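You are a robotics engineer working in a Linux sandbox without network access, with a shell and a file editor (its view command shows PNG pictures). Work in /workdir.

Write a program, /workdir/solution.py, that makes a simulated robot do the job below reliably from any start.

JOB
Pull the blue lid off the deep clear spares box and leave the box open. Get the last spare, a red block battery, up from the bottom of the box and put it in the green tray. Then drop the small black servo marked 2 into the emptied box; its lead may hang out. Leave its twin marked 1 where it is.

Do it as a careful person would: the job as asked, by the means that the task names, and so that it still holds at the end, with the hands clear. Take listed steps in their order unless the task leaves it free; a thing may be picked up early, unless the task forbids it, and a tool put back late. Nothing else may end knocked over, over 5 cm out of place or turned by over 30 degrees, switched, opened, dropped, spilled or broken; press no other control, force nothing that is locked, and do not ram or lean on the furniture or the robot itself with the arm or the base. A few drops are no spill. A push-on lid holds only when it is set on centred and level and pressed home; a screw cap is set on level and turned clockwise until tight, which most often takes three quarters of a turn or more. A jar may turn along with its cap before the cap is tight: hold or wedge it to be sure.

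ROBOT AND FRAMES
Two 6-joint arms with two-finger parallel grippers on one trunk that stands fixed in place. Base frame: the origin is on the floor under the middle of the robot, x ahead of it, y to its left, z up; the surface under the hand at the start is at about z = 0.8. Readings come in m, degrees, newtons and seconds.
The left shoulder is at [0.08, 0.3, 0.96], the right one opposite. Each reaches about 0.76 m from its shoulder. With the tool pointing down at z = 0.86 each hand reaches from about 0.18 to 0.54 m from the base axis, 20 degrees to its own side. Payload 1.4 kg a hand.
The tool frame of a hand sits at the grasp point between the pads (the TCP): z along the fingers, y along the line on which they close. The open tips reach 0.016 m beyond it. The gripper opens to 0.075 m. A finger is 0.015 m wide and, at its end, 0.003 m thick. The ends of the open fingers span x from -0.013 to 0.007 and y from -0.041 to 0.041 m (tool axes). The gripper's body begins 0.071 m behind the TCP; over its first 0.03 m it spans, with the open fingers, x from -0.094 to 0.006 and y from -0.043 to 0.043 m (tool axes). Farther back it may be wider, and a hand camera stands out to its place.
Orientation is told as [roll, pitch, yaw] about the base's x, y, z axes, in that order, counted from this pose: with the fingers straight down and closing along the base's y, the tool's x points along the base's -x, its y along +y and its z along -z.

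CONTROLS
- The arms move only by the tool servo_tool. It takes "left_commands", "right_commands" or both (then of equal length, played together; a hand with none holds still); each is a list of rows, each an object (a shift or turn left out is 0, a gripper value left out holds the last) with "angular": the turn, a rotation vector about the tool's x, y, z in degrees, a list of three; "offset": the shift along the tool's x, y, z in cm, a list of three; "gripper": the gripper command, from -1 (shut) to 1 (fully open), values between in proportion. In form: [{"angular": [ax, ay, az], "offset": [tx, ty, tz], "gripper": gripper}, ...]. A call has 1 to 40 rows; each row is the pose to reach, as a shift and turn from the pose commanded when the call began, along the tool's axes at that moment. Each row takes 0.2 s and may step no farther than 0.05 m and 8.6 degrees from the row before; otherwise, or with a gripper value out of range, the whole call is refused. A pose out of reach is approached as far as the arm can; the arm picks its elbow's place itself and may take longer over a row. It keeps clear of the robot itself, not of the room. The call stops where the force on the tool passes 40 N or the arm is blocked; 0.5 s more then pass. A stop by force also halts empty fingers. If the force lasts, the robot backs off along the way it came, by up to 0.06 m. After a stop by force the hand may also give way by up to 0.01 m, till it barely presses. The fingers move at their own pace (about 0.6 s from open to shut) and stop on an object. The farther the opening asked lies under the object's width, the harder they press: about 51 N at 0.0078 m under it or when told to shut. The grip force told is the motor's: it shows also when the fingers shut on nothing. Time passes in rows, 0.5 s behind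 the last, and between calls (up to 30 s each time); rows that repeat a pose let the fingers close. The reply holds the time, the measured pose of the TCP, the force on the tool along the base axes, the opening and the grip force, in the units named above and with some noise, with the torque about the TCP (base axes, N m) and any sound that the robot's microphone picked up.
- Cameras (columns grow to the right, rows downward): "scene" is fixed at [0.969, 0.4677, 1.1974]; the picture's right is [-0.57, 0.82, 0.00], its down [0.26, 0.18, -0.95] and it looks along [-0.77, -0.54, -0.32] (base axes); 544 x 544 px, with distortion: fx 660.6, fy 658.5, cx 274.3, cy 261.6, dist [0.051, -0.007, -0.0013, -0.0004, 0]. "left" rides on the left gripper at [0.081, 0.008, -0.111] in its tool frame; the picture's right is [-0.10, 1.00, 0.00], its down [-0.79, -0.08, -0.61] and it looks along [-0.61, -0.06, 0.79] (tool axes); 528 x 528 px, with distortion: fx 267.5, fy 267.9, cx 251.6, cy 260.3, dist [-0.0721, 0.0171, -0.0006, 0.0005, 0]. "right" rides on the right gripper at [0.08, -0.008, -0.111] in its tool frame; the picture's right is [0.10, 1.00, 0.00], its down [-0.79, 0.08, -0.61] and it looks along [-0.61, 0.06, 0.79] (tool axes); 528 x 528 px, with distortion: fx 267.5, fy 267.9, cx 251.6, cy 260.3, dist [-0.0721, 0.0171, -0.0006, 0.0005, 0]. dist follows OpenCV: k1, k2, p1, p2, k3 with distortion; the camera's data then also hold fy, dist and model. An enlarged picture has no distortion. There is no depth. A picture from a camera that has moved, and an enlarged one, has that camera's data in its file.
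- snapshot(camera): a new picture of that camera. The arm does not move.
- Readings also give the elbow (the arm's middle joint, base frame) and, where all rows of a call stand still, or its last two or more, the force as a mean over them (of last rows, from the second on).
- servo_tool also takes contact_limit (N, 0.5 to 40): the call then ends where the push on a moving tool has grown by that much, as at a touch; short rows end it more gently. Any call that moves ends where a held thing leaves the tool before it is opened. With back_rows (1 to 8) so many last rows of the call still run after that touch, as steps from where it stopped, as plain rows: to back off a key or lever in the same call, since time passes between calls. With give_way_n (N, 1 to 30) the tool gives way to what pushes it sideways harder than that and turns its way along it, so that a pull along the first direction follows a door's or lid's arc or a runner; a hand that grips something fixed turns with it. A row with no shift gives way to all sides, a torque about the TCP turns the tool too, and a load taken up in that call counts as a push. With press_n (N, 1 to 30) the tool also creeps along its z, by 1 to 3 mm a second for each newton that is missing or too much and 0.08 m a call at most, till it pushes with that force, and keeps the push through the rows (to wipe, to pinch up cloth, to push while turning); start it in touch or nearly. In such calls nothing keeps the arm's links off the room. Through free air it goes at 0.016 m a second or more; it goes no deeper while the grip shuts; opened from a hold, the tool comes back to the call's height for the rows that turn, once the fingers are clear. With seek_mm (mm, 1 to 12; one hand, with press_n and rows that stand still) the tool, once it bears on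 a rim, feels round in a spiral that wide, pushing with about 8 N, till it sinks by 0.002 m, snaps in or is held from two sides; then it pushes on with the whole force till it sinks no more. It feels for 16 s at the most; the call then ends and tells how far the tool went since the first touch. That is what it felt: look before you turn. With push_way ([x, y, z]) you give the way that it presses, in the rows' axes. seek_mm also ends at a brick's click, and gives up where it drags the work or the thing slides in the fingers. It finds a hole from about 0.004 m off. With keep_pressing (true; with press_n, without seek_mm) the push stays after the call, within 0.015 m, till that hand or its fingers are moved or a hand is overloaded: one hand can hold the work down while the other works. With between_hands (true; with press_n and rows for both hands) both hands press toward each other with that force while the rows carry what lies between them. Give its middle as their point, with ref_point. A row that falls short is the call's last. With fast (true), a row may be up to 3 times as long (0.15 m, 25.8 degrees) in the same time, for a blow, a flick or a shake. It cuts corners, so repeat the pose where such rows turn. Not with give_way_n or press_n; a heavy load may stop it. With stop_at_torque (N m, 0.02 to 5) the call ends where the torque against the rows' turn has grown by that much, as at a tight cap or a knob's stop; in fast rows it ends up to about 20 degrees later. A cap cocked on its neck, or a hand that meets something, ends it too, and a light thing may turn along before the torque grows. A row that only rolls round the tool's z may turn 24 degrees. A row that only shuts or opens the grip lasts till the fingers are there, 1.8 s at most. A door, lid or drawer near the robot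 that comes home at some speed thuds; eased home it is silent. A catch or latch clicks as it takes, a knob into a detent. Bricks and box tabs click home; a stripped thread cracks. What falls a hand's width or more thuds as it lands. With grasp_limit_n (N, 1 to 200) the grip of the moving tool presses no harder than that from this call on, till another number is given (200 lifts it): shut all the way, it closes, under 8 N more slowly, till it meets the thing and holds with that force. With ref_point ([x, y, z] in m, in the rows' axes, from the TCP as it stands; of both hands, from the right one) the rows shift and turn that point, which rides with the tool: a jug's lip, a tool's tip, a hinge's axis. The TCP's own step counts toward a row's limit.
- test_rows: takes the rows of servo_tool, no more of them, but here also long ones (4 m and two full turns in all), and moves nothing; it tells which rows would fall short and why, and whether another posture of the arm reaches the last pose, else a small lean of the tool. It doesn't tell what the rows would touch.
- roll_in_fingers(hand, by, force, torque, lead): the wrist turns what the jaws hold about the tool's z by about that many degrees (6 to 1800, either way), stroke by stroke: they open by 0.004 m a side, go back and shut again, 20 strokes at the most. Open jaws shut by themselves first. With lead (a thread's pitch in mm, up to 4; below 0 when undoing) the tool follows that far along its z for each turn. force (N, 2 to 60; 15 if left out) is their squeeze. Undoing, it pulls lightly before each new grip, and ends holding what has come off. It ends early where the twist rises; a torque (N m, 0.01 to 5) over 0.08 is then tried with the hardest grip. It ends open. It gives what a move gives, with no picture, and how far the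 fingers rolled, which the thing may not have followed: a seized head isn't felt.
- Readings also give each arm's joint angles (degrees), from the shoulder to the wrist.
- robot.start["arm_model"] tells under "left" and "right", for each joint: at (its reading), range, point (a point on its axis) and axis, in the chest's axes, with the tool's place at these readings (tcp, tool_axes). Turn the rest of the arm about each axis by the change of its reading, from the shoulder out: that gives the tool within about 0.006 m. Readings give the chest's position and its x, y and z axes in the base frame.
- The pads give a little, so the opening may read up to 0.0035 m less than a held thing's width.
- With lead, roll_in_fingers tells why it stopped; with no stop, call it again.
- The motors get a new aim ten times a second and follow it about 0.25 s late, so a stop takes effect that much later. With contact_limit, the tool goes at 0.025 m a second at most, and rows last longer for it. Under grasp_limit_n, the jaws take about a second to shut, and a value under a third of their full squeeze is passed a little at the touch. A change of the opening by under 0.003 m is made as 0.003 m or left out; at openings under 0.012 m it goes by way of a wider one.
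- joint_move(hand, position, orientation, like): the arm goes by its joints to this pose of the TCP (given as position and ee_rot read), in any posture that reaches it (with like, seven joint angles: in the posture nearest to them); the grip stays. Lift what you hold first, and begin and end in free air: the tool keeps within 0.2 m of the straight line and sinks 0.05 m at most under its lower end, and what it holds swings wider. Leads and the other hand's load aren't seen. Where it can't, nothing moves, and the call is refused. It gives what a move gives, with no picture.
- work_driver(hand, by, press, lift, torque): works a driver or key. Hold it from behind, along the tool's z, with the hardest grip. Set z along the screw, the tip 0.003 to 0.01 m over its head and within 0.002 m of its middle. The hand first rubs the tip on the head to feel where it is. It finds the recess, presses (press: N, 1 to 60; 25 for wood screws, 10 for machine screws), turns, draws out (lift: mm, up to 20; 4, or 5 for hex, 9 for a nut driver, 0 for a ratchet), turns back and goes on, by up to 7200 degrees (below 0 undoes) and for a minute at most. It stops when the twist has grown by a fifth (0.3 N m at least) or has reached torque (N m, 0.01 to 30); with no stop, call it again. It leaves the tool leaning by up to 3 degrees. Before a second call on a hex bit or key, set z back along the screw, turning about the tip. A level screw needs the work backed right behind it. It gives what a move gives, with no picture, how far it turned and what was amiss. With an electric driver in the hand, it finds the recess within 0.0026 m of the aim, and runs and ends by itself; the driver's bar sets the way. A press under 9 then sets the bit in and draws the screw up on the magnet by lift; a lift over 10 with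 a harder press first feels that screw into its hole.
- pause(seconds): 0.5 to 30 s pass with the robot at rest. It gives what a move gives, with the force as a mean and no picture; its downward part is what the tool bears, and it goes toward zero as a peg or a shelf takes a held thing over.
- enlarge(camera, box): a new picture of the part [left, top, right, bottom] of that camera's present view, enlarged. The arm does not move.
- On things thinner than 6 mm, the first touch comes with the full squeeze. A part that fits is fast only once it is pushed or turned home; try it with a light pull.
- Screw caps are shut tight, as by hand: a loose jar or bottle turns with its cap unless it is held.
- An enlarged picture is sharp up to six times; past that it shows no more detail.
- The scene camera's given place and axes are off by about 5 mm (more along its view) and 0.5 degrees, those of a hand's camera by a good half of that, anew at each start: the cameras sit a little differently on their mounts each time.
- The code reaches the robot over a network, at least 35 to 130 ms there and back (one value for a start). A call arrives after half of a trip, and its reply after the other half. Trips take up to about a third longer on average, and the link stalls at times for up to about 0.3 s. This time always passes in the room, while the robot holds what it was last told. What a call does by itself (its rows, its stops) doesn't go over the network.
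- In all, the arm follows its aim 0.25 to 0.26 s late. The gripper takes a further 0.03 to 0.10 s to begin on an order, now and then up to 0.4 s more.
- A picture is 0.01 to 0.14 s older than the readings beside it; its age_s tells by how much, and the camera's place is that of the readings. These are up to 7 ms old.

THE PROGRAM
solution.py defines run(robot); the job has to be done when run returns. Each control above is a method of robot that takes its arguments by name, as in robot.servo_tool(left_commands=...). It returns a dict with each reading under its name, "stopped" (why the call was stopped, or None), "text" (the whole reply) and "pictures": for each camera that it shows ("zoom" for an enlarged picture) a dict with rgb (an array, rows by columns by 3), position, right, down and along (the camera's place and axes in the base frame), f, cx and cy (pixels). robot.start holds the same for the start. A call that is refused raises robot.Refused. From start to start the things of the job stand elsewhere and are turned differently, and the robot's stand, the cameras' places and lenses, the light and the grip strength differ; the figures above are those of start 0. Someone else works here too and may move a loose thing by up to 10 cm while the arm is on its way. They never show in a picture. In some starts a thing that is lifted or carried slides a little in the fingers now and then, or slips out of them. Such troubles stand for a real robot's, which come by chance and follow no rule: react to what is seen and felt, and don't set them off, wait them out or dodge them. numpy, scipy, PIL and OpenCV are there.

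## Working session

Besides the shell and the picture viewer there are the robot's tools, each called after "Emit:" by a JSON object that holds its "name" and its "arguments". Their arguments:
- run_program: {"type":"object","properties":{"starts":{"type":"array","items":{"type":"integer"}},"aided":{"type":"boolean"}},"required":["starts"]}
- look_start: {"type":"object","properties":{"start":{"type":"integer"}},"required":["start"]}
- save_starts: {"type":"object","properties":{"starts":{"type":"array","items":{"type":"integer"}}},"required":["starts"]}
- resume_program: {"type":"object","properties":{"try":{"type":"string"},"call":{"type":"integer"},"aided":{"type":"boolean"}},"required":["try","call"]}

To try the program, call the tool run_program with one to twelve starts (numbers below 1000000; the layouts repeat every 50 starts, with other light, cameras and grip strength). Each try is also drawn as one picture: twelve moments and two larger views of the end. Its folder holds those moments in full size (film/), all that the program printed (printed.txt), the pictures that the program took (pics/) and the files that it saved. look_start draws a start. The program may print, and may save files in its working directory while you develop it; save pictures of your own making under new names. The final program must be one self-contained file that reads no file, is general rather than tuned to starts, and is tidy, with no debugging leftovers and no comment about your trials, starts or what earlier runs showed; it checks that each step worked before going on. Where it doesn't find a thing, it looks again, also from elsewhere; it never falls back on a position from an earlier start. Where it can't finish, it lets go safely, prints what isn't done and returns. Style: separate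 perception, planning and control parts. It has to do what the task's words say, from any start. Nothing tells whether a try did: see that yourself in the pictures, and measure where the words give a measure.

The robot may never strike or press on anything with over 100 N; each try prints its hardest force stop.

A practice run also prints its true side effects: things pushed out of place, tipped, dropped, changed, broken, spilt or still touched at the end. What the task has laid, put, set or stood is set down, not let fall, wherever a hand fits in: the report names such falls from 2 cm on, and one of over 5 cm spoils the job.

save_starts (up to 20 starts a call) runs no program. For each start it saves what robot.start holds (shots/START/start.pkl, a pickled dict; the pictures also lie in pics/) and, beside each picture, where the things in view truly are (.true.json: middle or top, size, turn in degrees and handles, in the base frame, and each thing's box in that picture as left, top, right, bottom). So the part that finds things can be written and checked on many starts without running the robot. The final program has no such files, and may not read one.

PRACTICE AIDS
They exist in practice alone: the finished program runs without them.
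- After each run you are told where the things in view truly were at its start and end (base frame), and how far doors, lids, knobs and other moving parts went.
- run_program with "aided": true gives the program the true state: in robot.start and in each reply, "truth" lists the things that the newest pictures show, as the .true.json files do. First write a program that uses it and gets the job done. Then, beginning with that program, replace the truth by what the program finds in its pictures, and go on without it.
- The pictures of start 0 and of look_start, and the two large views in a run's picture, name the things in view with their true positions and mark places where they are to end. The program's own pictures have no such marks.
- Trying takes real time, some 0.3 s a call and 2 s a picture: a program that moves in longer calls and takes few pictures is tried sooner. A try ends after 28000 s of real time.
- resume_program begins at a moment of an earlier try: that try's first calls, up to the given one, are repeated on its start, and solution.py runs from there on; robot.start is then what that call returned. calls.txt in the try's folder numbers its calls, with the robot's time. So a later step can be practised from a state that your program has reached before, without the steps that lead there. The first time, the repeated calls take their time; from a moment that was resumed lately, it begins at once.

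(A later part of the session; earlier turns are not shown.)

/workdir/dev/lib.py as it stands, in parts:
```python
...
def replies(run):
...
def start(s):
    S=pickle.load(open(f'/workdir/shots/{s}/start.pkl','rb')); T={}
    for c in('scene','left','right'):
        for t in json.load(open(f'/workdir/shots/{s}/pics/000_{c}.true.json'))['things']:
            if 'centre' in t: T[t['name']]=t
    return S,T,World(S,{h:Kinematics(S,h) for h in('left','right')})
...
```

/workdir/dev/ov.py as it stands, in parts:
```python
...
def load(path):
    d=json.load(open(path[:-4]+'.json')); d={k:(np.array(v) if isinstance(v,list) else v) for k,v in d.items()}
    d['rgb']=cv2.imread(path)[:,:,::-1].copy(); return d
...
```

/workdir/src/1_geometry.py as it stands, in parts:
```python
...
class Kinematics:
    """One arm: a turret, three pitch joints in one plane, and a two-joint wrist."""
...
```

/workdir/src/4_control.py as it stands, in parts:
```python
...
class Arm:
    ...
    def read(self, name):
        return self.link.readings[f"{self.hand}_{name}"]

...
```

```bash
cd /workdir && python3 - <<'E'
import pickle, glob
f=open('runs/031_start17/replies.pkl','rb')
while True:
    try: n,a,r=pickle.load(f)
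    except EOFError: break
    if n=='servo_tool' and (170.5<r['time']<171.5):
        print({k:v for k,v in r.items()})
# which other replies ever held "out of reach"
import re, collections
for p in sorted(glob.glob('runs/0[23]*/replies.pkl')):
    f=open(p,'rb'); out=[]
    while True:
        try: n,a,r=pickle.load(f)
        except EOFError: break
        for l in r.get('text','').split('\n'):
            if 'out of reach' in l or 'short' in l: out.append((r['time'], l[:230]))
    if out: print(p, len(out)); [print('    ',o) for o in out[:4]]
E
```

```text
{'stopped': None, 'text': "time: 171.0\nleft_position: [0.4814, -0.1699, 0.9503]\nleft_ee_rot: [10.6, -46.1, -69.0]\nleft_force: [-0.8, 0.4, 0.1]\nleft_wrist_torque: [-0.01, -0.05, 0.01]\nleft_opening: 0.0\nleft_gripper_force: 43.1\nleft_joint angles: [47.8, 54.5, 0.0, 41.8, 36.9, 85.1, -14.5]\nleft_elbow: [0.2179, 0.1261, 1.1131]\nright_position: [0.4391, -0.1074, 0.8279]\nright_ee_rot: [0.5, 31.6, -97.6]\nright_force: [0.8, -1.4, 0.7]\nright_wrist_torque: [-0.09, 0.04, 0.02]\nright_opening: 0.064\nright_gripper_force: 0.2\nright_joint angles: [10.8, 32.3, 0.0, 112.0, 24.1, 60.3, 111.7]\nright_elbow: [0.218, -0.2702, 1.183]\nright hand out of reach, approached as far as the arm can: row 2 (row 2: the arm would meet the other arm; short by 0.018 m and 6.0 degrees)\nright joints allow a turn about the tool's z of: [0.0, -10.0]\nchest position: [-0.0, -0.0, 0.9601]\nchest axes: [[1.0, 0.0, 0.0], [0.0, 1.0, 0.0], [0.0, 0.0, 1.0]]", 'time': 171.0, 'left_position': [0.4814, -0.1699, 0.9503], 'left_ee_rot': [10.6, -46.1, -69.0], 'left_force': [-0.8, 0.4, 0.1], 'left_wrist_torque': [-0.01, -0.05, 0.01], 'left_opening': 0.0, 'left_gripper_force': 43.1, 'left_joint angles': [47.8, 54.5, 0.0, 41.8, 36.9, 85.1, -14.5], 'left_elbow':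 [0.2179, 0.1261, 1.1131], 'right_position': [0.4391, -0.1074, 0.8279], 'right_ee_rot': [0.5, 31.6, -97.6], 'right_force': [0.8, -1.4, 0.7], 'right_wrist_torque': [-0.09, 0.04, 0.02], 'right_opening': 0.064, 'right_gripper_force': 0.2, 'right_joint angles': [10.8, 32.3, 0.0, 112.0, 24.1, 60.3, 111.7], 'right_elbow': [0.218, -0.2702, 1.183], 'right hand out of reach, approached as far as the arm can': 'row 2 (row 2: the arm would meet the other arm; short by 0.018 m and 6.0 degrees)', "right joints allow a turn about the tool's z of": [0.0, -10.0], 'chest position': [-0.0, -0.0, 0.9601], 'chest axes': [[1.0, 0.0, 0.0], [0.0, 1.0, 0.0], [0.0, 0.0, 1.0]], 'truth': [{'name': 'spares box', 'centre': [0.449, -0.039, 0.83], 'size': [0.162, 0.09, 0.061], 'yaw': -96.0, 'tilt': 0, 'foot_top_z': [0.8, 0.861]}, {'name': 'block battery', 'centre': [0.446, -0.089, 0.828], 'size': [0.026, 0.018, 0.048], 'yaw': -80.0, 'tilt': 0, 'foot_top_z': [0.804, 0.852]}, {'name': 'passed parts tray', 'top': [0.475, 0.268, 0.803], 'size': [0.136, 0.086], 'yaw': 83.0}, {'name': 'number two micro servo', 'centre': [0.685, 0.098, 0.806], 'size': [0.032, 0.012, 0.028], 'yaw': -39.0, 'tilt': 90, 'foot_top_z': [0.8, 0.812]}, {'name': 'lid', 'centre': [0.443, -0.103, 0.888], 'size': [0.17, 0.098, 0.017], 'yaw': -57.0, 'tilt': 26, 'foot_top_z': [0.849, 0.927]}, {'name': 'splitter board', 'centre': [0.615, -0.125, 0.804], 'size': [0.05, 0.034, 0.008], 'yaw': -102.0, 'tilt': 0, 'foot_top_z': [0.8, 0.808]}, {'name': 'cable tie', 'centre': [0.616, 0.015, 0.802], 'size': [0.004, 0.1, 0.003], 'yaw': 91.0, 'tilt': 0, 'foot_top_z': [0.8, 0.803]}, {'name': 'wire offcut', 'centre': [0.6, -0.311, 0.801], 'size': [0.034, 0.01, 0.003], 'yaw': -80.0, 'tilt': 0, 'foot_top_z': [0.8, 0.802]}, {'name': 'splitter board', 'centre':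 [0.69, -0.2, 0.804], 'size': [0.05, 0.034, 0.008], 'yaw': -82.0, 'tilt': 0, 'foot_top_z': [0.8, 0.808]}, {'name': 'servo lead', 'centre': [0.667, 0.037, 0.803], 'corners': [[0.751, 0.03, 0.801], [0.619, 0.062, 0.801], [0.609, 0.04, 0.801], [0.729, 0.012, 0.806]], 'top_z': 0.808}, {'name': 'power bank', 'centre': [0.611, 0.137, 0.807], 'size': [0.14, 0.068, 0.014], 'yaw': -84.0, 'tilt': 0, 'foot_top_z': [0.8, 0.814]}, {'name': 'radio receiver', 'centre': [0.78, -0.115, 0.805], 'size': [0.022, 0.032, 0.011], 'yaw': -102.0, 'tilt': 0, 'foot_top_z': [0.8, 0.811]}, {'name': 'number two servo shaft', 'centre': [0.7, 0.107, 0.806], 'moves': 'turns', 'axis': [0.63, 0.78, 0.0], 'pivot': [0.698, 0.106, 0.806], 'now': 20.0, 'shut_open': [-90.0, 90.0]}, {'name': 'servo lead', 'centre': [0.734, 0.058, 0.804], 'corners': [[0.787, 0.083, 0.805], [0.769, 0.108, 0.802], [0.683, 0.046, 0.805], [0.702, 0.024, 0.801]], 'top_z': 0.808}, {'name': 'motor wire', 'centre': [0.671, 0.139, 0.803], 'corners': [[0.68, 0.163, 0.806], [0.68, 0.163, 0.806], [0.665, 0.122, 0.801], [0.671, 0.116, 0.802]], 'top_z': 0.806}, {'name': 'solder reel', 'centre': [0.767, -0.289, 0.812], 'size': [0.066, 0.076, 0.024], 'yaw': -100.0, 'tilt': 0, 'foot_top_z': [0.8, 0.824]}], 'pictures': {}}
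runs/021_start1/replies.pkl 3
     (70.9, "right hand out of reach, approached as far as the arm can: row 1 (row 1: the arm can't take that pose from this posture; short by 0.0 m and 3.0 degrees)")
     (106.3, "right hand out of reach, approached as far as the arm can: row 1 (row 1: the arm can't take that pose from this posture; short by 0.0 m and 4.0 degrees)")
     (254.6, "right hand out of reach, approached as far as the arm can: row 1 (row 1: the arm can't take that pose from this posture; short by 0.0 m and 3.0 degrees)")
runs/031_start17/replies.pkl 157
     (164.3, 'left hand out of reach, approached as far as the arm can: row 15 (row 15: the arm would meet the other arm; short by 0.008 m and 2.0 degrees)')
     (168.1, 'right hand out of reach, approached as far as the arm can: row 7 (row 7: the arm would meet the other arm; short by 0.001 m and 4.0 degrees)')
     (171.0, 'right hand out of reach, approached as far as the arm can: row 2 (row 2: the arm would meet the other arm; short by 0.018 m and 6.0 degrees)')
     (173.6, 'right hand out of reach, approached as far as the arm can: row 1 (row 1: the arm would meet the other arm; short by 0.037 m and 3.0 degrees)')
```

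```bash
cd /workdir && cat > dev/pull.py <<'E'
import pickle, sys
def replies(p):
    f=open(p+'/replies.pkl','rb')
    while True:
        try: yield pickle.load(f)
        except EOFError: return
def thing(r,name):
    return next((t for t in r.get('truth',[]) if t['name']==name),None)
if __name__=='__main__':
  for p in sys.argv[1:]:
    print(p); on=False
    for n,a,r in replies(p):
        if n!='servo_tool': continue
        if r['right_gripper_force']>30 and r['right_opening']>0.06 and r['left_gripper_force']>30 or on:
            b,l=thing(r,'spares box'),thing(r,'lid')
            print('  ',r['time'], 'L',r['left_position'],r['left_force'],'R',r['right_position'],r['right_force'],r['right_opening'], 'box',b and (b['centre'],b['yaw'],b['tilt'],b['foot_top_z']),'lid',l and (l['centre'],l['tilt']), 'POP' if 'pop' in r['text'] else '', r['stopped'] or '')
            if 'pop' in r['text']: break
E
python3 dev/pull.py runs/031_start17 runs/031_start18 runs/031_start24| cut -c1-260
```

```text
runs/031_start17
   68.6 L [0.4703, -0.1176, 0.8871] [-3.7, 1.5, 3.5] R [0.4302, -0.1548, 0.815] [1.4, 0.1, 0.5] 0.0737 box ([0.431, -0.096, 0.83], -90.0, 0, [0.8, 0.861]) lid ([0.431, -0.096, 0.859], 0)  
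   69.6 L [0.4702, -0.1175, 0.8873] [-4.7, 3.7, 1.4] R [0.4302, -0.1548, 0.815] [-0.5, -0.2, 0.1] 0.0737 box ([0.431, -0.096, 0.83], -90.0, 0, [0.8, 0.861]) lid ([0.431, -0.096, 0.859], 0)  
   70.6 L [0.4698, -0.1178, 0.8876] [-7.7, 4.5, -2.1] R [0.4302, -0.1548, 0.815] [-0.1, -0.3, -0.7] 0.0737 box ([0.431, -0.096, 0.83], -90.0, 0, [0.8, 0.861]) lid ([0.431, -0.096, 0.859], 0)  
   71.5 L [0.4703, -0.1174, 0.8878] [-1.4, 0.6, 0.1] R [0.4302, -0.1548, 0.815] [0.8, 0.6, -1.0] 0.0737 box ([0.431, -0.096, 0.83], -90.0, 0, [0.8, 0.861]) lid ([0.431, -0.096, 0.859], 0)  
   72.5 L [0.4698, -0.1169, 0.8881] [-5.1, 2.3, -2.5] R [0.4294, -0.1543, 0.8154] [0.5, 0.5, -0.2] 0.0737 box ([0.431, -0.096, 0.831], -90.0, 0, [0.8, 0.861]) lid ([0.431, -0.096, 0.86], 0)  
   73.7 L [0.4694, -0.1162, 0.8894] [-2.3, 1.8, -1.3] R [0.4292, -0.1536, 0.816] [-2.0, 1.1, 0.7] 0.0737 box ([0.43, -0.095, 0.832], -90.0, 1, [0.801, 0.863]) lid ([0.43, -0.095, 0.861], 1)  
   74.7 L [0.4689, -0.1155, 0.8905] [-2.5, 0.9, -1.8] R [0.4287, -0.1525, 0.8168] [-1.9, 0.4, 0.1] 0.0737 box ([0.429, -0.094, 0.833], -90.0, 1, [0.801, 0.865]) lid ([0.43, -0.094, 0.862], 1)  
   75.7 L [0.4683, -0.1145, 0.8921] [-0.2, 0.2, -2.7] R [0.4284, -0.152, 0.8173] [0.0, 0.5, 0.7] 0.0737 box ([0.429, -0.092, 0.835], -90.0, 1, [0.802, 0.867]) lid ([0.429, -0.093, 0.864], 1)  
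   76.7 L [0.4689, -0.1134, 0.8928] [-5.3, 2.3, -3.6] R [0.4285, -0.1521, 0.8177] [1.6, 0.5, 0.0] 0.0733 box ([0.429, -0.091, 0.835], -90.0, 2, [0.802, 0.868]) lid ([0.429, -0.092, 0.864], 2)  
   77.6 L [0.4695, -0.111, 0.895] [-0.2, 0.6, -3.9] R [0.4281, -0.1503, 0.819] [-1.7, 0.2, 0.6] 0.0733 box ([0.428, -0.09, 0.838], -90.0, 2, [0.804, 0.871]) lid ([0.428, -0.091, 0.867], 2)  
   78.6 L [0.4685, -0.1112, 0.8962] [-5.7, 3.7, -3.9] R [0.4282, -0.1494, 0.82] [-1.0, 1.3, 1.6] 0.0733 box ([0.428, -0.089, 0.839], -90.0, 3, [0.805, 0.873]) lid ([0.428, -0.09, 0.868], 3)  
   147.2 L [0.4737, -0.0866, 0.8851] [4.7, -1.3, 5.1] R [0.4276, -0.1137, 0.8137] [-0.4, 0.1, 0.8] 0.0737 box ([0.436, -0.056, 0.83], -98.0, 0, [0.8, 0.861]) lid ([0.436, -0.056, 0.859], 0)  
   148.2 L [0.4733, -0.0866, 0.8853] [1.4, -0.1, 2.4] R [0.4276, -0.1137, 0.8138] [-1.3, 0.2, 1.7] 0.0737 box ([0.436, -0.056, 0.83], -98.0, 0, [0.8, 0.861]) lid ([0.436, -0.056, 0.859], 0)  
   149.2 L [0.4733, -0.0865, 0.8856] [-1.9, 1.6, 1.1] R [0.4276, -0.1137, 0.8138] [-1.1, 0.7, 0.3] 0.0737 box ([0.436, -0.056, 0.83], -98.0, 0, [0.8, 0.861]) lid ([0.436, -0.056, 0.859], 0)  
   150.2 L [0.4728, -0.0856, 0.8855] [-4.7, 2.2, -0.2] R [0.4274, -0.1134, 0.8138] [-0.7, 0.7, -0.5] 0.0737 box ([0.436, -0.055, 0.83], -98.0, 0, [0.8, 0.861]) lid ([0.436, -0.055, 0.859], 0)  
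   151.2 L [0.4724, -0.085, 0.8861] [-2.4, 1.6, -1.6] R [0.4271, -0.113, 0.8138] [0.1, 1.3, 0.4] 0.0737 box ([0.435, -0.055, 0.83], -97.0, 0, [0.8, 0.861]) lid ([0.435, -0.055, 0.859], 0)  
   152.1 L [0.4719, -0.0829, 0.8879] [-4.3, 2.3, -3.3] R [0.4266, -0.1116, 0.8149] [-0.9, 0.8, 0.6] 0.0737 box ([0.434, -0.053, 0.832], -97.0, 1, [0.801, 0.864]) lid ([0.434, -0.053, 0.861], 1)  
   153.1 L [0.4715, -0.0831, 0.8887] [-4.0, 2.0, -3.4] R [0.4263, -0.1112, 0.8153] [-0.7, 1.4, -0.5] 0.0737 box ([0.433, -0.052, 0.833], -97.0, 1, [0.801, 0.865]) lid ([0.433, -0.053, 0.862], 1)  
   154.1 L [0.4711, -0.0819, 0.8898] [-5.5, 1.2, -3.9] R [0.4258, -0.1101, 0.8162] [-1.5, 0.8, -0.3] 0.0737 box ([0.433, -0.051, 0.834], -97.0, 1, [0.802, 0.867]) lid ([0.433, -0.052, 0.863], 1)  
   155.1 L [0.4714, -0.08, 0.8917] [-7.1, 3.4, -4.1] R [0.4251, -0.1087, 0.818] [-0.4, 0.8, 0.2] 0.0737 box ([0.432, -0.05, 0.837], -97.0, 2, [0.803, 0.87]) lid ([0.432, -0.051, 0.866], 2)  
   156.0 L [0.4709, -0.0799, 0.8928] [-3.6, 1.8, -5.1] R [0.4251, -0.1086, 0.8183] [0.1, 1.2, 0.4] 0.0737 box ([0.432, -0.049, 0.837], -97.0, 2, [0.804, 0.871]) lid ([0.432, -0.05, 0.866], 2)  
   157.0 L [0.4713, -0.0787, 0.8946] [-6.5, 1.9, -6.3] R [0.425, -0.1075, 0.8194] [-0.3, 1.7, 0.9] 0.0737 box ([0.431, -0.048, 0.839], -97.0, 3, [0.805, 0.874]) lid ([0.432, -0.05, 0.868], 3)  
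   158.0 L [0.4692, -0.0786, 0.9008] [-0.2, -0.5, -2.6] R [0.4258, -0.1121, 0.8138] [-0.3, 0.3, 0.7] 0.0737 box ([0.433, -0.053, 0.83], -97.0, 0, [0.8, 0.861]) lid ([0.429, -0.049, 0.875], 3) POP 
runs/031_start18
   70.7 L [0.3854, -0.1586, 0.8882] [0.9, -1.4, 3.7] R [0.4286, -0.2042, 0.814] [0.2, 0.1, 0.5] 0.0736 box ([0.43, -0.145, 0.83], -91.0, 0, [0.8, 0.861]) lid ([0.43, -0.145, 0.859], 0)  
   71.7 L [0.3848, -0.1591, 0.8882] [-4.5, 5.0, 1.2] R [0.4286, -0.2041, 0.814] [0.3, 0.1, 0.2] 0.0736 box ([0.43, -0.145, 0.83], -91.0, 0, [0.8, 0.861]) lid ([0.43, -0.145, 0.859], 0)  
   72.7 L [0.3856, -0.1584, 0.8884] [-3.7, 4.0, 0.5] R [0.4285, -0.2041, 0.814] [-0.1, -0.9, 0.5] 0.0736 box ([0.43, -0.145, 0.83], -91.0, 0, [0.8, 0.861]) lid ([0.43, -0.145, 0.859], 0)  
   73.6 L [0.3856, -0.158, 0.8895] [-4.8, 4.2, -2.2] R [0.4281, -0.2038, 0.8143] [0.3, 0.7, 0.4] 0.0736 box ([0.43, -0.145, 0.831], -91.0, 0, [0.8, 0.861]) lid ([0.43, -0.145, 0.86], 0)  
   74.6 L [0.3851, -0.1577, 0.8898] [-1.5, 1.3, -1.6] R [0.4277, -0.2032, 0.8146] [-0.2, 0.4, 0.2] 0.0736 box ([0.429, -0.144, 0.831], -90.0, 0, [0.8, 0.862]) lid ([0.429, -0.144, 0.86], 0)  
   75.5 L [0.3843, -0.1569, 0.8915] [-1.1, -0.7, -1.9] R [0.4275, -0.2031, 0.8153] [3.8, -0.4, -0.5] 0.0736 box ([0.428, -0.143, 0.832], -90.0, 1, [0.8, 0.863]) lid ([0.429, -0.144, 0.861], 1)  
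   76.5 L [0.384, -0.1564, 0.8923] [-0.3, -0.6, -2.5] R [0.4268, -0.2021, 0.8155] [0.2, 0.8, -1.2] 0.0736 box ([0.428, -0.143, 0.832], -90.0, 1, [0.801, 0.864]) lid ([0.428, -0.143, 0.862], 1)  
   77.4 L [0.3835, -0.1557, 0.8935] [-1.9, 1.0, -3.2] R [0.426, -0.2013, 0.8163] [1.7, 0.1, 0.4] 0.0736 box ([0.427, -0.141, 0.834], -90.0, 1, [0.801, 0.866]) lid ([0.428, -0.142, 0.863], 1)  
   78.4 L [0.3834, -0.1549, 0.8946] [-4.2, 3.5, -3.5] R [0.4255, -0.2004, 0.8169] [1.2, -0.2, -0.4] 0.0736 box ([0.426, -0.14, 0.835], -90.0, 2, [0.802, 0.868]) lid ([0.427, -0.141, 0.864], 2)  
   79.5 L [0.3833, -0.1539, 0.8961] [4.4, -5.1, -3.8] R [0.4247, -0.1994, 0.8175] [-0.6, -0.1, 0.4] 0.0736 box ([0.426, -0.139, 0.836], -90.0, 2, [0.802, 0.87]) lid ([0.426, -0.14, 0.865], 2)  
   80.5 L [0.3826, -0.1535, 0.8968] [-0.7, -0.3, -5.4] R [0.4243, -0.1987, 0.8181] [0.4, 0.8, 1.0] 0.0736 box ([0.425, -0.139, 0.836], -90.0, 2, [0.802, 0.871]) lid ([0.426, -0.14, 0.866], 2)  
   81.5 L [0.3818, -0.153, 0.8983] [-2.6, 1.9, -5.5] R [0.4239, -0.1976, 0.8188] [0.4, 1.9, 0.7] 0.0736 box ([0.425, -0.138, 0.838], -90.0, 3, [0.803, 0.872]) lid ([0.425, -0.139, 0.867], 3)  
   82.4 L [0.3815, -0.1522, 0.8998] [0.5, -2.0, -5.7] R [0.4231, -0.1966, 0.8199] [0.6, 1.0, 0.4] 0.0736 box ([0.424, -0.136, 0.839], -90.0, 3, [0.804, 0.875]) lid ([0.425, -0.138, 0.868], 3)  
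   83.4 L [0.3811, -0.1516, 0.9013] [-0.1, -1.7, -6.2] R [0.4226, -0.1958, 0.8204] [0.5, 1.4, 2.3] 0.0736 box ([0.423, -0.136, 0.84], -90.0, 4, [0.804, 0.876]) lid ([0.424, -0.137, 0.869], 4)  
   84.7 L [0.382, -0.1517, 0.9168] [-4.4, 2.3, -1.6] R [0.426, -0.201, 0.8145] [1.0, 1.7, 1.4] 0.0736 box ([0.426, -0.14, 0.831], -90.0, 1, [0.8, 0.862]) lid ([0.425, -0.138, 0.886], 3) POP 
runs/031_start24
   71.7 L [0.471, -0.0694, 0.8874] [0.6, 0.0, 3.3] R [0.4374, -0.1082, 0.8136] [-0.9, -1.0, -0.6] 0.0739 box ([0.432, -0.045, 0.83], -90.0, 0, [0.8, 0.861]) lid ([0.432, -0.045, 0.859], 0)  
   72.6 L [0.471, -0.0693, 0.8876] [-4.2, 3.0, 1.7] R [0.4375, -0.1082, 0.8136] [-0.2, -1.2, 0.3] 0.0739 box ([0.432, -0.045, 0.83], -90.0, 0, [0.8, 0.861]) lid ([0.432, -0.045, 0.859], 0)  
   73.6 L [0.4709, -0.0693, 0.8879] [-1.1, 1.2, 0.3] R [0.4375, -0.1082, 0.8137] [0.1, 0.3, 0.1] 0.0739 box ([0.432, -0.045, 0.83], -90.0, 0, [0.8, 0.861]) lid ([0.432, -0.045, 0.859], 0)  
   74.6 L [0.4707, -0.0692, 0.8885] [-3.6, 1.6, -0.5] R [0.4374, -0.1081, 0.8137] [0.6, -0.8, -0.8] 0.0739 box ([0.431, -0.045, 0.83], -90.0, 0, [0.8, 0.861]) lid ([0.431, -0.045, 0.859], 0)  
   75.6 L [0.4702, -0.0681, 0.889] [-2.2, 1.3, -2.6] R [0.4369, -0.1075, 0.8142] [0.1, 0.4, -0.6] 0.0739 box ([0.43, -0.044, 0.831], -90.0, 0, [0.8, 0.862]) lid ([0.431, -0.044, 0.86], 0)  
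   76.6 L [0.4697, -0.0678, 0.89] [-4.3, 1.2, -2.8] R [0.4366, -0.1066, 0.815] [-0.7, 0.1, -0.3] 0.0739 box ([0.43, -0.043, 0.832], -89.0, 1, [0.801, 0.864]) lid ([0.43, -0.044, 0.861], 1)  
   77.6 L [0.4695, -0.0666, 0.8914] [-3.8, 1.5, -2.9] R [0.4363, -0.1059, 0.8161] [0.8, 0.6, -0.1] 0.0739 box ([0.429, -0.042, 0.834], -89.0, 1, [0.801, 0.866]) lid ([0.429, -0.043, 0.863], 1)  
   78.6 L [0.4696, -0.0657, 0.8929] [-3.8, 1.9, -2.9] R [0.4358, -0.105, 0.8169] [-0.7, 0.2, 0.1] 0.0739 box ([0.429, -0.041, 0.835], -89.0, 2, [0.802, 0.868]) lid ([0.429, -0.042, 0.864], 2)  
   79.6 L [0.4694, -0.0648, 0.8941] [-3.0, 1.9, -3.8] R [0.4355, -0.1043, 0.8177] [-0.9, 0.3, 0.5] 0.0739 box ([0.428, -0.04, 0.836], -89.0, 2, [0.803, 0.87]) lid ([0.429, -0.041, 0.865], 2)  
   80.6 L [0.469, -0.0645, 0.8951] [-0.9, 0.3, -4.8] R [0.4356, -0.1037, 0.8182] [0.4, 0.3, -0.4] 0.0739 box ([0.428, -0.04, 0.837], -89.0, 2, [0.803, 0.871]) lid ([0.428, -0.041, 0.866], 2)  
   81.6 L [0.4687, -0.0636, 0.8965] [-2.4, -0.1, -4.5] R [0.4354, -0.1027, 0.8191] [0.4, 0.7, 1.0] 0.0739 box ([0.427, -0.038, 0.839], -89.0, 3, [0.804, 0.873]) lid ([0.428, -0.04, 0.868], 3)  
   82.6 L [0.4685, -0.0623, 0.8983] [-2.4, 1.3, -3.9] R [0.4348, -0.1012, 0.8205] [-0.4, 0.6, 1.4] 0.0739 box ([0.427, -0.037, 0.841], -89.0, 3, [0.805, 0.876]) lid ([0.427, -0.039, 0.87], 3)  
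   83.6 L [0.4694, -0.0636, 0.9046] [-1.1, -0.8, -3.3] R [0.4355, -0.1048, 0.8156] [0.2, 0.8, -0.3] 0.0739 box ([0.428, -0.04, 0.833], -89.0, 1, [0.801, 0.864]) lid ([0.428, -0.04, 0.876], 3) POP 
```

```bash
cd /workdir && cat > dev/e13.py <<'E'
import numpy as np
def run(robot):
    def show(tag, r, h='left'):
        print(tag, r['time'], r[h+'_position'], r[h+'_ee_rot'], r['stopped'], [l[:200] for l in r['text'].split('\n') if 'reach' in l])
    def rows(d, n): return [{"offset": [d[0]*(i+1)/n, d[1]*(i+1)/n, d[2]*(i+1)/n]} for i in range(n)]
    show('up', robot.servo_tool(left_commands=rows((0,0,-10),4), right_commands=rows((0,0,-10),4)))
    show('far', robot.servo_tool(left_commands=rows((-48,0,0),12)))
    show('zero', robot.servo_tool(left_commands=rows((0,0,0),2)))
    show('back 20', robot.servo_tool(left_commands=rows((20,0,0),5)))
    r=robot.servo_tool(left_commands=rows((0,0,0),2)); show('zero', r)
    show('across', robot.servo_tool(left_commands=rows((0,-60,0),20)))
    r=robot.servo_tool(left_commands=rows((0,0,0),2)); show('zero', r)
    show('back 10', robot.servo_tool(left_commands=rows((0,10,0),4)))
    r=robot.servo_tool(left_commands=rows((0,-30,0),10)); show('across', r)
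    try:
        r=robot.joint_move(hand='left', position=r['left_position'], orientation=r['left_ee_rot'], like=r['left_joint angles']); show('jm', r); print(r['text'])
    except robot.Refused as e: print('refused', e)
    show('back 10', robot.servo_tool(left_commands=rows((0,10,0),4)))
    r=robot.servo_tool(left_commands=rows((0,0,0),2)); show('zero', r)
    try:
        r=robot.joint_move(hand='left', position=r['left_position'], orientation=r['left_ee_rot'], like=r['left_joint angles']); show('jm', r)
    except robot.Refused as e: print('refused', e)
E
cp dev/e13.py solution.py
```

```text
(no output)
```

Emit:
{"name": "run_program", "arguments": {"starts": [0], "aided": true}}

```text
start 0: the program ran to its end; ended at 18 s after 13 calls; force stops 0; side effects: none; picture: runs/032_start0/film.png
truly, at the start (base frame, m): spares box middle [0.38, -0.15, 0.83], turned -90.0 degrees; block battery middle [0.38, -0.18, 0.828], turned -90.0 degrees; passed parts tray top [0.386, 0.12, 0.803], turned 52.0 degrees; number two micro servo middle [0.635, 0.048, 0.806], turned -39.0 degrees; lid middle [0.38, -0.15, 0.859], turned -90.0 degrees; brass standoff middle [0.547, 0.333, 0.802], turned -50.0 degrees; wire offcut middle [0.55, -0.361, 0.801], turned -80.0 degrees; passed parts tray middle [0.386, 0.12, 0.811], turned 52.0 degrees; small nylon gear middle [0.58, 0.27, 0.804], turned -90.0 degrees; wire offcut middle [0.585, -0.381, 0.801], turned -30.0 degrees; splitter board middle [0.565, -0.175, 0.804], turned -102.0 degrees; splitter board middle [0.64, -0.25, 0.804], turned -82.0 degrees; power bank middle [0.561, 0.087, 0.807], turned -84.0 degrees; big speed controller middle [0.635, 0.129, 0.805], turned -63.0 degrees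; motor wire middle [0.621, 0.089, 0.803]; capacitor wire middle [0.636, 0.106, 0.803]
truly, at the end (base frame, m): spares box middle [0.38, -0.15, 0.83], turned -90.0 degrees; block battery middle [0.38, -0.18, 0.828], turned -90.0 degrees; passed parts tray top [0.386, 0.12, 0.803], turned 52.0 degrees; number two micro servo middle [0.635, 0.048, 0.806], turned -39.0 degrees; lid middle [0.38, -0.15, 0.859], turned -90.0 degrees; passed parts tray middle [0.386, 0.12, 0.811], turned 52.0 degrees; wire offcut middle [0.55, -0.361, 0.801], turned -80.0 degrees; wire offcut middle [0.585, -0.381, 0.801], turned -30.0 degrees; splitter board middle [0.565, -0.175, 0.804], turned -102.0 degrees; splitter board middle [0.64, -0.25, 0.804], turned -82.0 degrees; cable tie middle [0.566, -0.035, 0.802], turned 91.0 degrees; power bank middle [0.561, 0.087, 0.807], turned -84.0 degrees; solder reel middle [0.717, -0.339, 0.812], turned -100.0 degrees; iron stand middle [0.68, -0.48, 0.825], turned -90.0 degrees; servo lead middle [0.617, -0.013, 0.803]; motor wire middle [0.621, 0.089, 0.803]
up 1.4 [0.3984, 0.3004, 0.981] [0.4, -0.1, -0.6] None []
far 2.4 [0.4681, 0.2981, 0.9789] [0.5, -6.6, -0.7] None ['left hand out of reach, approached as far as the arm can: row 2 (row 2: joint 4 at its end (1 is at the shoulder); short by 0.033 m and 0.0 degrees)']
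zero 3.5 [0.4705, 0.2985, 0.9817] [0.5, -7.3, -0.7] None []
back 20 5.1 [0.2466, 0.3009, 0.9854] [0.4, -0.5, -0.7] None []
zero 6.2 [0.2451, 0.3012, 0.9832] [0.4, -0.2, -0.7] None []
across 9.4 [0.2506, -0.0801, 0.983] [-4.3, -3.2, -0.7] None ['left hand out of reach, approached as far as the arm can: row 13 (row 13: joint 4 at its end (1 is at the shoulder); short by 0.025 m and 0.0 degrees)']
zero 10.4 [0.2511, -0.0808, 0.9829] [-4.4, -3.2, -0.6] None []
back 10 11.8 [0.24, 0.0346, 0.9793] [0.5, -0.2, -0.5] None []
across 13.3 [0.2511, -0.0858, 0.9824] [-4.7, -3.4, -0.7] None ['left hand out of reach, approached as far as the arm can: row 4 (row 4: joint 4 at its end (1 is at the shoulder); short by 0.017 m and 0.0 degrees)']
jm 14.2 [0.2521, -0.0865, 0.9816] [-4.9, -3.6, -0.5] None []
time: 14.2
left_position: [0.2521, -0.0865, 0.9816]
left_ee_rot: [-4.9, -3.6, -0.5]
left_force: [1.2, -1.1, 1.3]
left_wrist_torque: [0.0, -0.01, -0.04]
left_opening: 0.0749
left_gripper_force: 0.1
left_joint angles: [58.8, 37.7, 0.0, 53.5, 82.6, 90.5, 58.1]
left_elbow: [0.1542, 0.145, 1.169]
right_position: [0.3959, -0.3018, 0.9815]
right_ee_rot: [-0.3, 0.4, 0.2]
right_force: [0.0, -1.3, -1.8]
right_wrist_torque: [-0.02, -0.07, 0.01]
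right_opening: 0.0749
right_gripper_force: 0.0
right_joint angles: [-0.1, 24.7, 0.0, 74.1, 81.6, 90.3, -0.3]
right_elbow: [0.19, -0.3, 1.2001]
chest position: [0.0001, -0.0001, 0.96]
chest axes: [[1.0, 0.0, 0.0], [0.0, 1.0, 0.0], [0.0, 0.0, 1.0]]
back 10 15.6 [0.2555, 0.0138, 0.9703] [-4.0, -3.4, -0.4] None []
zero 16.6 [0.2554, 0.014, 0.9701] [-3.9, -3.4, -0.4] None []
jm 17.4 [0.2552, 0.0144, 0.9697] [-3.7, -3.3, -0.4] None []
```

```bash
cd /workdir && python3 - <<'E'
import sys; sys.path.insert(0,'dev')
from pull import *
k=0
for n,a,r in replies('runs/031_start17'):
    for l in r.get('text','').split('\n'):
        if 'out of reach' in l:
            k+=1
            if k<16: print(r['time'], l[:250], r['left_joint angles'])
E
grep -n -v "^label\|^box score\|^picture\|^fit" runs/031_start17/log.txt | awk -F: '$1>=400' | sed -n 1,30p | cut -c1-200
```

```text
164.3 left hand out of reach, approached as far as the arm can: row 15 (row 15: the arm would meet the other arm; short by 0.008 m and 2.0 degrees) [47.9, 54.5, 0.0, 41.8, 36.9, 85.2, -14.6]
168.1 right hand out of reach, approached as far as the arm can: row 7 (row 7: the arm would meet the other arm; short by 0.001 m and 4.0 degrees) [47.8, 54.5, 0.0, 41.8, 36.9, 85.1, -14.5]
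171.0 right hand out of reach, approached as far as the arm can: row 2 (row 2: the arm would meet the other arm; short by 0.018 m and 6.0 degrees) [47.8, 54.5, 0.0, 41.8, 36.9, 85.1, -14.5]
173.6 right hand out of reach, approached as far as the arm can: row 1 (row 1: the arm would meet the other arm; short by 0.037 m and 3.0 degrees) [47.8, 54.5, 0.0, 41.8, 36.9, 85.1, -14.5]
500.6 left hand out of reach, approached as far as the arm can: row 1 (row 1: the arm is stretched; short by 0.011 m and 2.0 degrees) [15.6, 69.0, 0.0, 19.4, 45.9, 75.2, -19.4]
502.0 left hand out of reach, approached as far as the arm can: row 1 (row 1: the arm is stretched; short by 0.034 m and 3.0 degrees) [15.6, 69.1, 0.0, 21.7, 46.6, 75.2, -19.5]
503.4 left hand out of reach, approached as far as the arm can: row 1 (row 1: the arm is stretched; short by 0.038 m and 5.0 degrees) [15.7, 71.1, 0.0, 21.1, 48.4, 75.2, -19.4]
505.0 left hand out of reach, approached as far as the arm can: row 1 (row 1: the arm is stretched; short by 0.037 m and 3.0 degrees) [15.6, 74.4, 0.0, 16.4, 50.8, 75.2, -19.5]
506.4 left hand out of reach, approached as far as the arm can: row 1 (row 1: the arm is stretched; short by 0.035 m and 4.0 degrees) [15.6, 74.0, 0.0, 14.4, 49.5, 75.2, -19.5]
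507.9 left hand out of reach, approached as far as the arm can: row 1 (row 1: the arm is stretched; short by 0.034 m and 5.0 degrees) [15.6, 74.0, 0.0, 14.3, 48.9, 75.0, -19.6]
509.3 left hand out of reach, approached as far as the arm can: row 1 (row 1: the arm is stretched; short by 0.038 m and 3.0 degrees) [15.5, 75.0, 0.0, 13.6, 49.6, 75.0, -19.6]
520.0 left hand out of reach, approached as far as the arm can: row 5 (row 5: the arm is stretched; short by 0.02 m and 3.0 degrees) [30.2, 72.2, 0.0, 17.9, 34.9, 72.5, -26.7]
521.5 left hand out of reach, approached as far as the arm can: row 1 (row 1: the arm is stretched; short by 0.023 m and 4.0 degrees) [30.5, 71.5, 0.0, 23.6, 31.8, 72.0, -27.3]
522.9 left hand out of reach, approached as far as the arm can: row 1 (row 1: the arm is stretched; short by 0.037 m and 3.0 degrees) [30.5, 71.1, 0.0, 20.7, 32.3, 72.0, -27.3]
524.3 left hand out of reach, approached as far as the arm can: row 1 (row 1: the arm is stretched; short by 0.032 m and 6.0 degrees) [30.8, 75.3, 0.0, 17.4, 36.2, 71.7, -27.7]
400:509.3 l [0.6725 0.1234 0.8803] F=[0.3, -0.6, -1.4] op=0.0268 gf=58.9 q=[ 16.  75.  14.  50.  75. -20.]  
401:513.6 r [ 0.3504 -0.1674  1.0047] F=[-0.8, -0.9, -1.9] op=0.075 gf=0.1 q=[23.  2. 97. 62. 91.  1.]  
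405:518.4 r [ 0.3299 -0.4205  0.9683] F=[0.7, 0.0, 2.5] op=0.075 gf=0.1 q=[-25.   6. 100.  66.  90.  -5.]  
406:520.0 l [ 0.6455 -0.05    0.9206] F=[-4.0, 3.6, 0.3] op=0.0268 gf=59.1 q=[ 30.  72.  18.  35.  73. -27.]  
409:521.5 l [ 0.6408 -0.0529  0.897 ] F=[8.4, -4.3, -1.1] op=0.0268 gf=58.6 q=[ 30.  71.  24.  32.  72. -27.]  
412:522.9 l [ 0.6456 -0.0553  0.9206] F=[-6.6, 5.0, -0.4] op=0.0268 gf=59.1 q=[ 30.  71.  21.  32.  72. -27.]  
415:524.3 l [ 0.635  -0.0548  0.8841] F=[-7.8, 5.1, -1.3] op=0.0268 gf=59.2 q=[ 31.  75.  17.  36.  72. -28.]  
418:527.5 l [ 0.4701 -0.2928  0.8591] F=[-3.1, 4.8, 1.4] op=0.0268 gf=59.1 q=[ 53.  82.  18.  19.  61. -53.]  
419:529.9 r [ 0.3853 -0.3556  1.005 ] F=[0.6, -0.4, -0.7] op=0.075 gf=0.1 q=[-11.   4.  95.  62.  91.   1.]  
423:532.0 r [ 0.4444 -0.3019  1.0019] F=[-2.5, -0.3, -0.4] op=0.075 gf=0.1 q=[-1. 13. 86. 59. 91.  0.]  
427:SETBACK the box is not to be seen
428:534.5 l [ 0.4697 -0.2942  0.8643] F=[-0.7, 2.5, 0.6] op=0.0268 gf=59.2 q=[ 53.  82.  19.  18.  61. -53.]  
429:537.5 l [ 0.3457 -0.3031  0.8456] F=[-2.9, 5.7, 3.8] op=0.0268 gf=59.1 q=[  57.   67.   76.  -36.   38. -115.] stopped in row 11 (left hand): the arm was blocked (hand on something outside); the c
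430:540.6 r [ 0.191  -0.4903  1.0126] F=[1.6, -1.2, 1.5] op=0.075 gf=0.1 q=[-52.  -4. 100.  79.  92. -16.]  
431:box drop cost 0.21 along 0.000 -0.008 fall 0.006 heading -30.0 tilt 25.0 room 0.0105
432:547.6 l [ 0.4835 -0.1124  0.8631] F=[0.0, -1.7, -1.2] op=0.0268 gf=58.9 q=[ 42.  45.  81.   9.  64. -60.]  
433:552.0 l [0.448  0.1118 0.9219] F=[3.4, -2.7, 0.6] op=0.0268 gf=59.0 q=[29. 25. 87. 44. 91. -6.]  
437:555.1 l [0.4384 0.1023 0.9613] F=[-4.0, 3.1, -2.3] op=0.0268 gf=59.0 q=[30. 34. 63. 69. 93.  0.]  
441:box drop cost 0.21 along 0.000 -0.008 fall 0.006 heading -30.0 tilt 25.0 room 0.0105
442:561.1 l [0.4496 0.1118 0.9221] F=[3.8, -3.0, 0.5] op=0.0268 gf=59.2 q=[28. 25. 87. 44. 91. -6.]  
443:box drop cost 0.21 along 0.000 -0.008 fall 0.006 heading -30.0 tilt 25.0 room 0.0105
444:566.9 l [0.4466 0.1176 0.8438] F=[-0.2, -0.1, 1.9] op=0.0268 gf=59.6 q=[28. 29. 99. 27. 90. -6.]  
445:568.9 l [0.4484 0.1173 0.837 ] F=[1.3, -2.2, -0.4] op=0.0268 gf=58.7 q=[ 28.  30. 100.  25.  90.  -6.]  
447:571.0 l [0.4476 0.1177 0.8366] F=[3.0, -1.7, -0.3] op=0.0378 gf=0.0 q=[ 28.  30. 101.  25.  90.  -6.]  
448:573.7 l [0.4494 0.1154 0.9106] F=[1.1, 1.1, -2.4] op=0.0378 gf=0.1 q=[28. 28. 85. 45. 92. -7.]  
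449:577.9 l [0.3374 0.4137 0.9918] F=[4.2, -0.1, 1.5] op=0.0748 gf=0.1 q=[-18.   6.  95.  67.  94.  -3.]  
450:579.2 r [ 0.1013 -0.5107  1.0434] F=[1.5, -2.4, -1.3] op=0.075 gf=0.0 q=[-71.  -6.  96.  87.  95. -25.]  
453:580.6 r [ 0.0994 -0.5106  1.0439] F=[1.8, -1.3, -0.9] op=0.075 gf=0.0 q=[-72.  -6.  96.  87.  95. -25.]  
454:581.4 r [ 0.0815 -0.531   1.0501] F=[0.0, 4.6, -3.1] op=0.075 gf=0.2 q=[-76.  -3.  91.  88.  97. -26.]  
455:582.3 r [ 0.1021 -0.5205  1.0418] F=[-0.8, -3.3, 3.2] op=0.075 gf=0.1 q=[-72.  -3.  94.  87.  96. -23.]  
```

```bash
cd /workdir && for r in runs/027* runs/031*; do echo $r; awk '/^servo grasp left/{on=1} on&&/gf=5|gf=4|gf=6/{print; n++} n>=4{exit}' $r/log.txt | cut -c1-150; done; python3 - <<'E'
import sys,pickle; sys.path.insert(0,'dev')
exec(open('src/1_geometry.py').read())
s=pickle.load(open('shots/17/start.pkl','rb'))
k=Kinematics(s,'left'); print(k.straight_elbow,k.limits,k.lengths,k.shoulder,k.base)
E
```

```text
runs/027_start10
199.4 l [0.7332 0.0721 0.8194] F=[-5.3, 1.6, 2.1] op=0.0275 gf=56.6 q=[ 20.  78.  34.  11.  83. -20.]  
202.5 l [0.7311 0.0728 0.8999] F=[2.4, -0.1, -1.5] op=0.0275 gf=57.4 q=[ 20.  72.  28.  21.  83. -20.]  
208.6 l [ 0.4856 -0.1131  0.9308] F=[2.3, -3.3, -0.4] op=0.0269 gf=56.6 q=[ 50.  57.  36.  52. 110.  25.]  
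214.3 l [ 0.4855 -0.1124  0.859 ] F=[-0.3, 0.1, 2.1] op=0.0269 gf=56.9 q=[ 50.  55.  57.  33. 111.  25.]  
runs/027_start13
219.7 l [0.6681 0.1202 0.8155] F=[-4.7, 1.9, 2.1] op=0.0269 gf=54.8 q=[ 15.  64.  51.  19.  72. -20.]  
222.9 l [0.6653 0.1198 0.9035] F=[-12.0, 3.3, -3.1] op=0.0269 gf=54.7 q=[ 15.  63.  33.  39.  72. -20.]  
230.3 l [ 0.4177 -0.0844  0.916 ] F=[5.5, -7.1, 1.8] op=0.0269 gf=54.7 q=[ 52.  48.  51.  57. 111.  45.]  
234.9 l [ 0.3885 -0.0643  0.9612] F=[3.4, -4.9, 1.5] op=0.0269 gf=55.1 q=[50. 35. 63. 53. 89. -0.]  
runs/027_start15
233.8 l [0.6225 0.1004 0.8169] F=[5.9, -1.4, 2.5] op=0.0307 gf=59.0 q=[ 18.  62.  51.  32.  77. -17.]  
237.0 l [0.6235 0.1011 0.9127] F=[-12.1, 3.5, -0.9] op=0.027 gf=58.8 q=[ 17.  63.  27.  54.  77. -17.]  
245.0 l [ 0.364  -0.0953  0.9134] F=[3.3, -6.1, 0.4] op=0.027 gf=58.9 q=[ 57.  43.  61.  57. 114.  53.]  
250.6 l [ 0.3671 -0.0967  0.838 ] F=[-0.3, -0.5, 1.8] op=0.027 gf=59.1 q=[ 57.  46.  73.  41. 115.  52.]  
runs/027_start19
219.2 l [0.7271 0.0981 0.8195] F=[-3.4, 0.1, 2.2] op=0.0268 gf=52.7 q=[ 14.  74.  40.  11.  73. -20.]  
222.4 l [0.7252 0.0994 0.8997] F=[1.9, -0.2, -1.5] op=0.027 gf=52.3 q=[ 14.  72.  25.  28.  74. -20.]  
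229.6 l [ 0.4719 -0.1041  0.9246] F=[-0.2, 1.6, -1.8] op=0.027 gf=52.4 q=[ 49.  58.  35.  59. 118.  43.]  
235.5 l [ 0.472  -0.1035  0.8458] F=[1.8, -0.9, 1.1] op=0.027 gf=52.2 q=[ 50.  57.  55.  40. 119.  44.]  
runs/027_start20
206.3 l [0.6727 0.0425 0.8179] F=[3.6, -0.9, 2.9] op=0.0271 gf=60.2 q=[ 20.  70.  44.  19.  79. -15.]  
209.5 l [0.6728 0.0424 0.9105] F=[-6.1, 1.9, 0.7] op=0.0271 gf=59.7 q=[ 20.  72.  19.  42.  79. -15.]  
216.8 l [ 0.4187 -0.1338  0.9239] F=[-0.8, 2.5, -1.7] op=0.0269 gf=60.0 q=[ 56.  59.  32.  65. 121.  49.]  
222.6 l [ 0.4207 -0.1341  0.8456] F=[-1.6, -0.7, 1.4] op=0.0269 gf=60.2 q=[ 53.  59.  48.  48. 108.  35.]  
runs/027_start22
209.7 l [0.7262 0.0553 0.82  ] F=[-8.3, 2.5, 1.9] op=0.0273 gf=54.8 q=[ 20.  77.  35.  10.  83. -14.]  
211.9 l [0.7231 0.0561 0.8585] F=[2.8, -0.8, -0.2] op=0.0 gf=42.3 q=[ 20.  75.  29.  19.  83. -14.] stopped in row 8 (left hand): the held thing left 
213.7 l [0.723  0.0561 0.8585] F=[1.7, -1.2, -0.7] op=0.0 gf=42.0 q=[ 20.  75.  29.  19.  83. -14.]  
216.0 l [0.7233 0.0564 0.9038] F=[6.2, -2.6, -0.7] op=0.0 gf=42.2 q=[ 20.  72.  27.  22.  83. -14.]  
runs/031_start16
198.5 l [0.6872 0.0044 0.8156] F=[2.8, -0.9, 2.4] op=0.027 gf=55.4 q=[ 24.  72.  43.  10.  80. -13.]  
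201.8 l [0.6846 0.0047 0.8967] F=[-10.0, 3.4, -0.9] op=0.027 gf=55.4 q=[ 24.  72.  24.  31.  80. -13.]  
207.8 l [ 0.4345 -0.1744  0.9255] F=[-5.2, 8.0, -4.1] op=0.027 gf=55.2 q=[ 56.  59.  34.  52. 108.  21.]  
214.1 l [ 0.4356 -0.1755  0.855 ] F=[-0.9, 0.0, 2.5] op=0.027 gf=54.9 q=[ 56.  57.  54.  32. 108.  21.]  
runs/031_start17
494.2 l [0.6765 0.1211 0.8161] F=[-6.9, 3.2, 0.2] op=0.0268 gf=58.8 q=[ 16.  67.  45.  23.  75. -20.]  
497.4 l [0.668  0.1251 0.8801] F=[1.5, -0.9, -4.6] op=0.0268 gf=58.3 q=[ 15.  74.  15.  50.  75. -20.]  
500.6 l [0.6773 0.1215 0.9147] F=[-1.5, 0.3, 0.1] op=0.0268 gf=59.4 q=[ 16.  69.  19.  46.  75. -19.]  
502.0 l [0.6692 0.1234 0.8975] F=[-5.9, 1.8, -1.3] op=0.0268 gf=58.9 q=[ 16.  69.  22.  47.  75. -19.]  
runs/031_start18
225.4 l [0.6741 0.0553 0.8172] F=[-3.8, 0.1, 1.8] op=0.0272 gf=54.0 q=[ 20.  68.  47.  17.  78. -15.]  
228.7 l [0.6732 0.0541 0.9083] F=[-12.1, 3.5, -1.6] op=0.0272 gf=54.0 q=[ 20.  68.  26.  38.  78. -15.]  
236.2 l [ 0.4205 -0.1231  0.9211] F=[2.8, -3.7, 1.6] op=0.0272 gf=53.7 q=[ 54.  60.  30.  68. 116.  49.]  
242.7 l [ 0.4204 -0.1231  0.8367] F=[-3.0, 5.9, -0.1] op=0.0272 gf=54.1 q=[ 55.  57.  54.  46. 116.  50.]  
runs/031_start21
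200.3 l [0.6769 0.0422 0.8154] F=[-4.6, 2.0, 1.5] op=0.0272 gf=51.4 q=[ 20.  67.  50.  12.  79. -10.]  
203.5 l [0.6748 0.043  0.8942] F=[-3.2, 1.2, -3.2] op=0.0272 gf=51.4 q=[ 20.  65.  37.  29.  79. -10.]  
209.4 l [ 0.4233 -0.1341  0.9363] F=[-1.5, 2.3, -1.1] op=0.0272 gf=51.1 q=[ 51.  57.  31.  64. 101.  20.]  
215.9 l [ 0.4244 -0.1326  0.8535] F=[0.8, -1.1, 2.2] op=0.027 gf=50.9 q=[ 51.  55.  54.  44. 101.  20.]  
runs/031_start23
214.5 l [0.6854 0.0657 0.8155] F=[0.9, -0.9, 1.7] op=0.0269 gf=57.6 q=[ 19.  67.  52.  11.  76. -11.]  
217.7 l [0.6843 0.0651 0.9082] F=[-11.7, 4.2, -1.8] op=0.0269 gf=58.0 q=[ 19.  63.  37.  29.  76. -11.]  
225.4 l [ 0.4388 -0.1239  0.9257] F=[2.2, -1.8, 0.0] op=0.0269 gf=58.2 q=[ 55.  62.  25.  68. 119.  50.]  
232.0 l [ 0.4352 -0.1189  0.8437] F=[-0.4, -0.1, 1.8] op=0.0269 gf=57.7 q=[ 55.  57.  54.  46. 119.  50.]  
runs/031_start24
209.3 l [0.6745 0.171  0.8176] F=[0.1, -0.3, 2.0] op=0.0269 gf=53.9 q=[ 12.  63.  51.  23.  75. -24.]  
212.6 l [0.669  0.1728 0.8954] F=[-11.0, 2.7, -3.6] op=0.0269 gf=53.4 q=[ 12.  65.  29.  45.  75. -24.]  
220.2 l [ 0.4305 -0.0379  0.9185] F=[4.4, -4.5, 0.6] op=0.0269 gf=54.3 q=[ 48.  42.  60.  56. 110.  41.]  
226.6 l [ 0.4308 -0.0363  0.8448] F=[0.1, -0.8, 1.3] op=0.0269 gf=54.0 q=[ 48.  43.  75.  39. 111.  41.]  
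13.760173851153354 [[-148.  173.]
 [ -88.  118.]
 [   2.  175.]
 [ -88.   88.]
 [   2.  178.]
 [-118.  118.]] [0.26399133 0.25222468 0.07401082] [0.9601     0.02000025] [0.06 0.3  0.  ]
```

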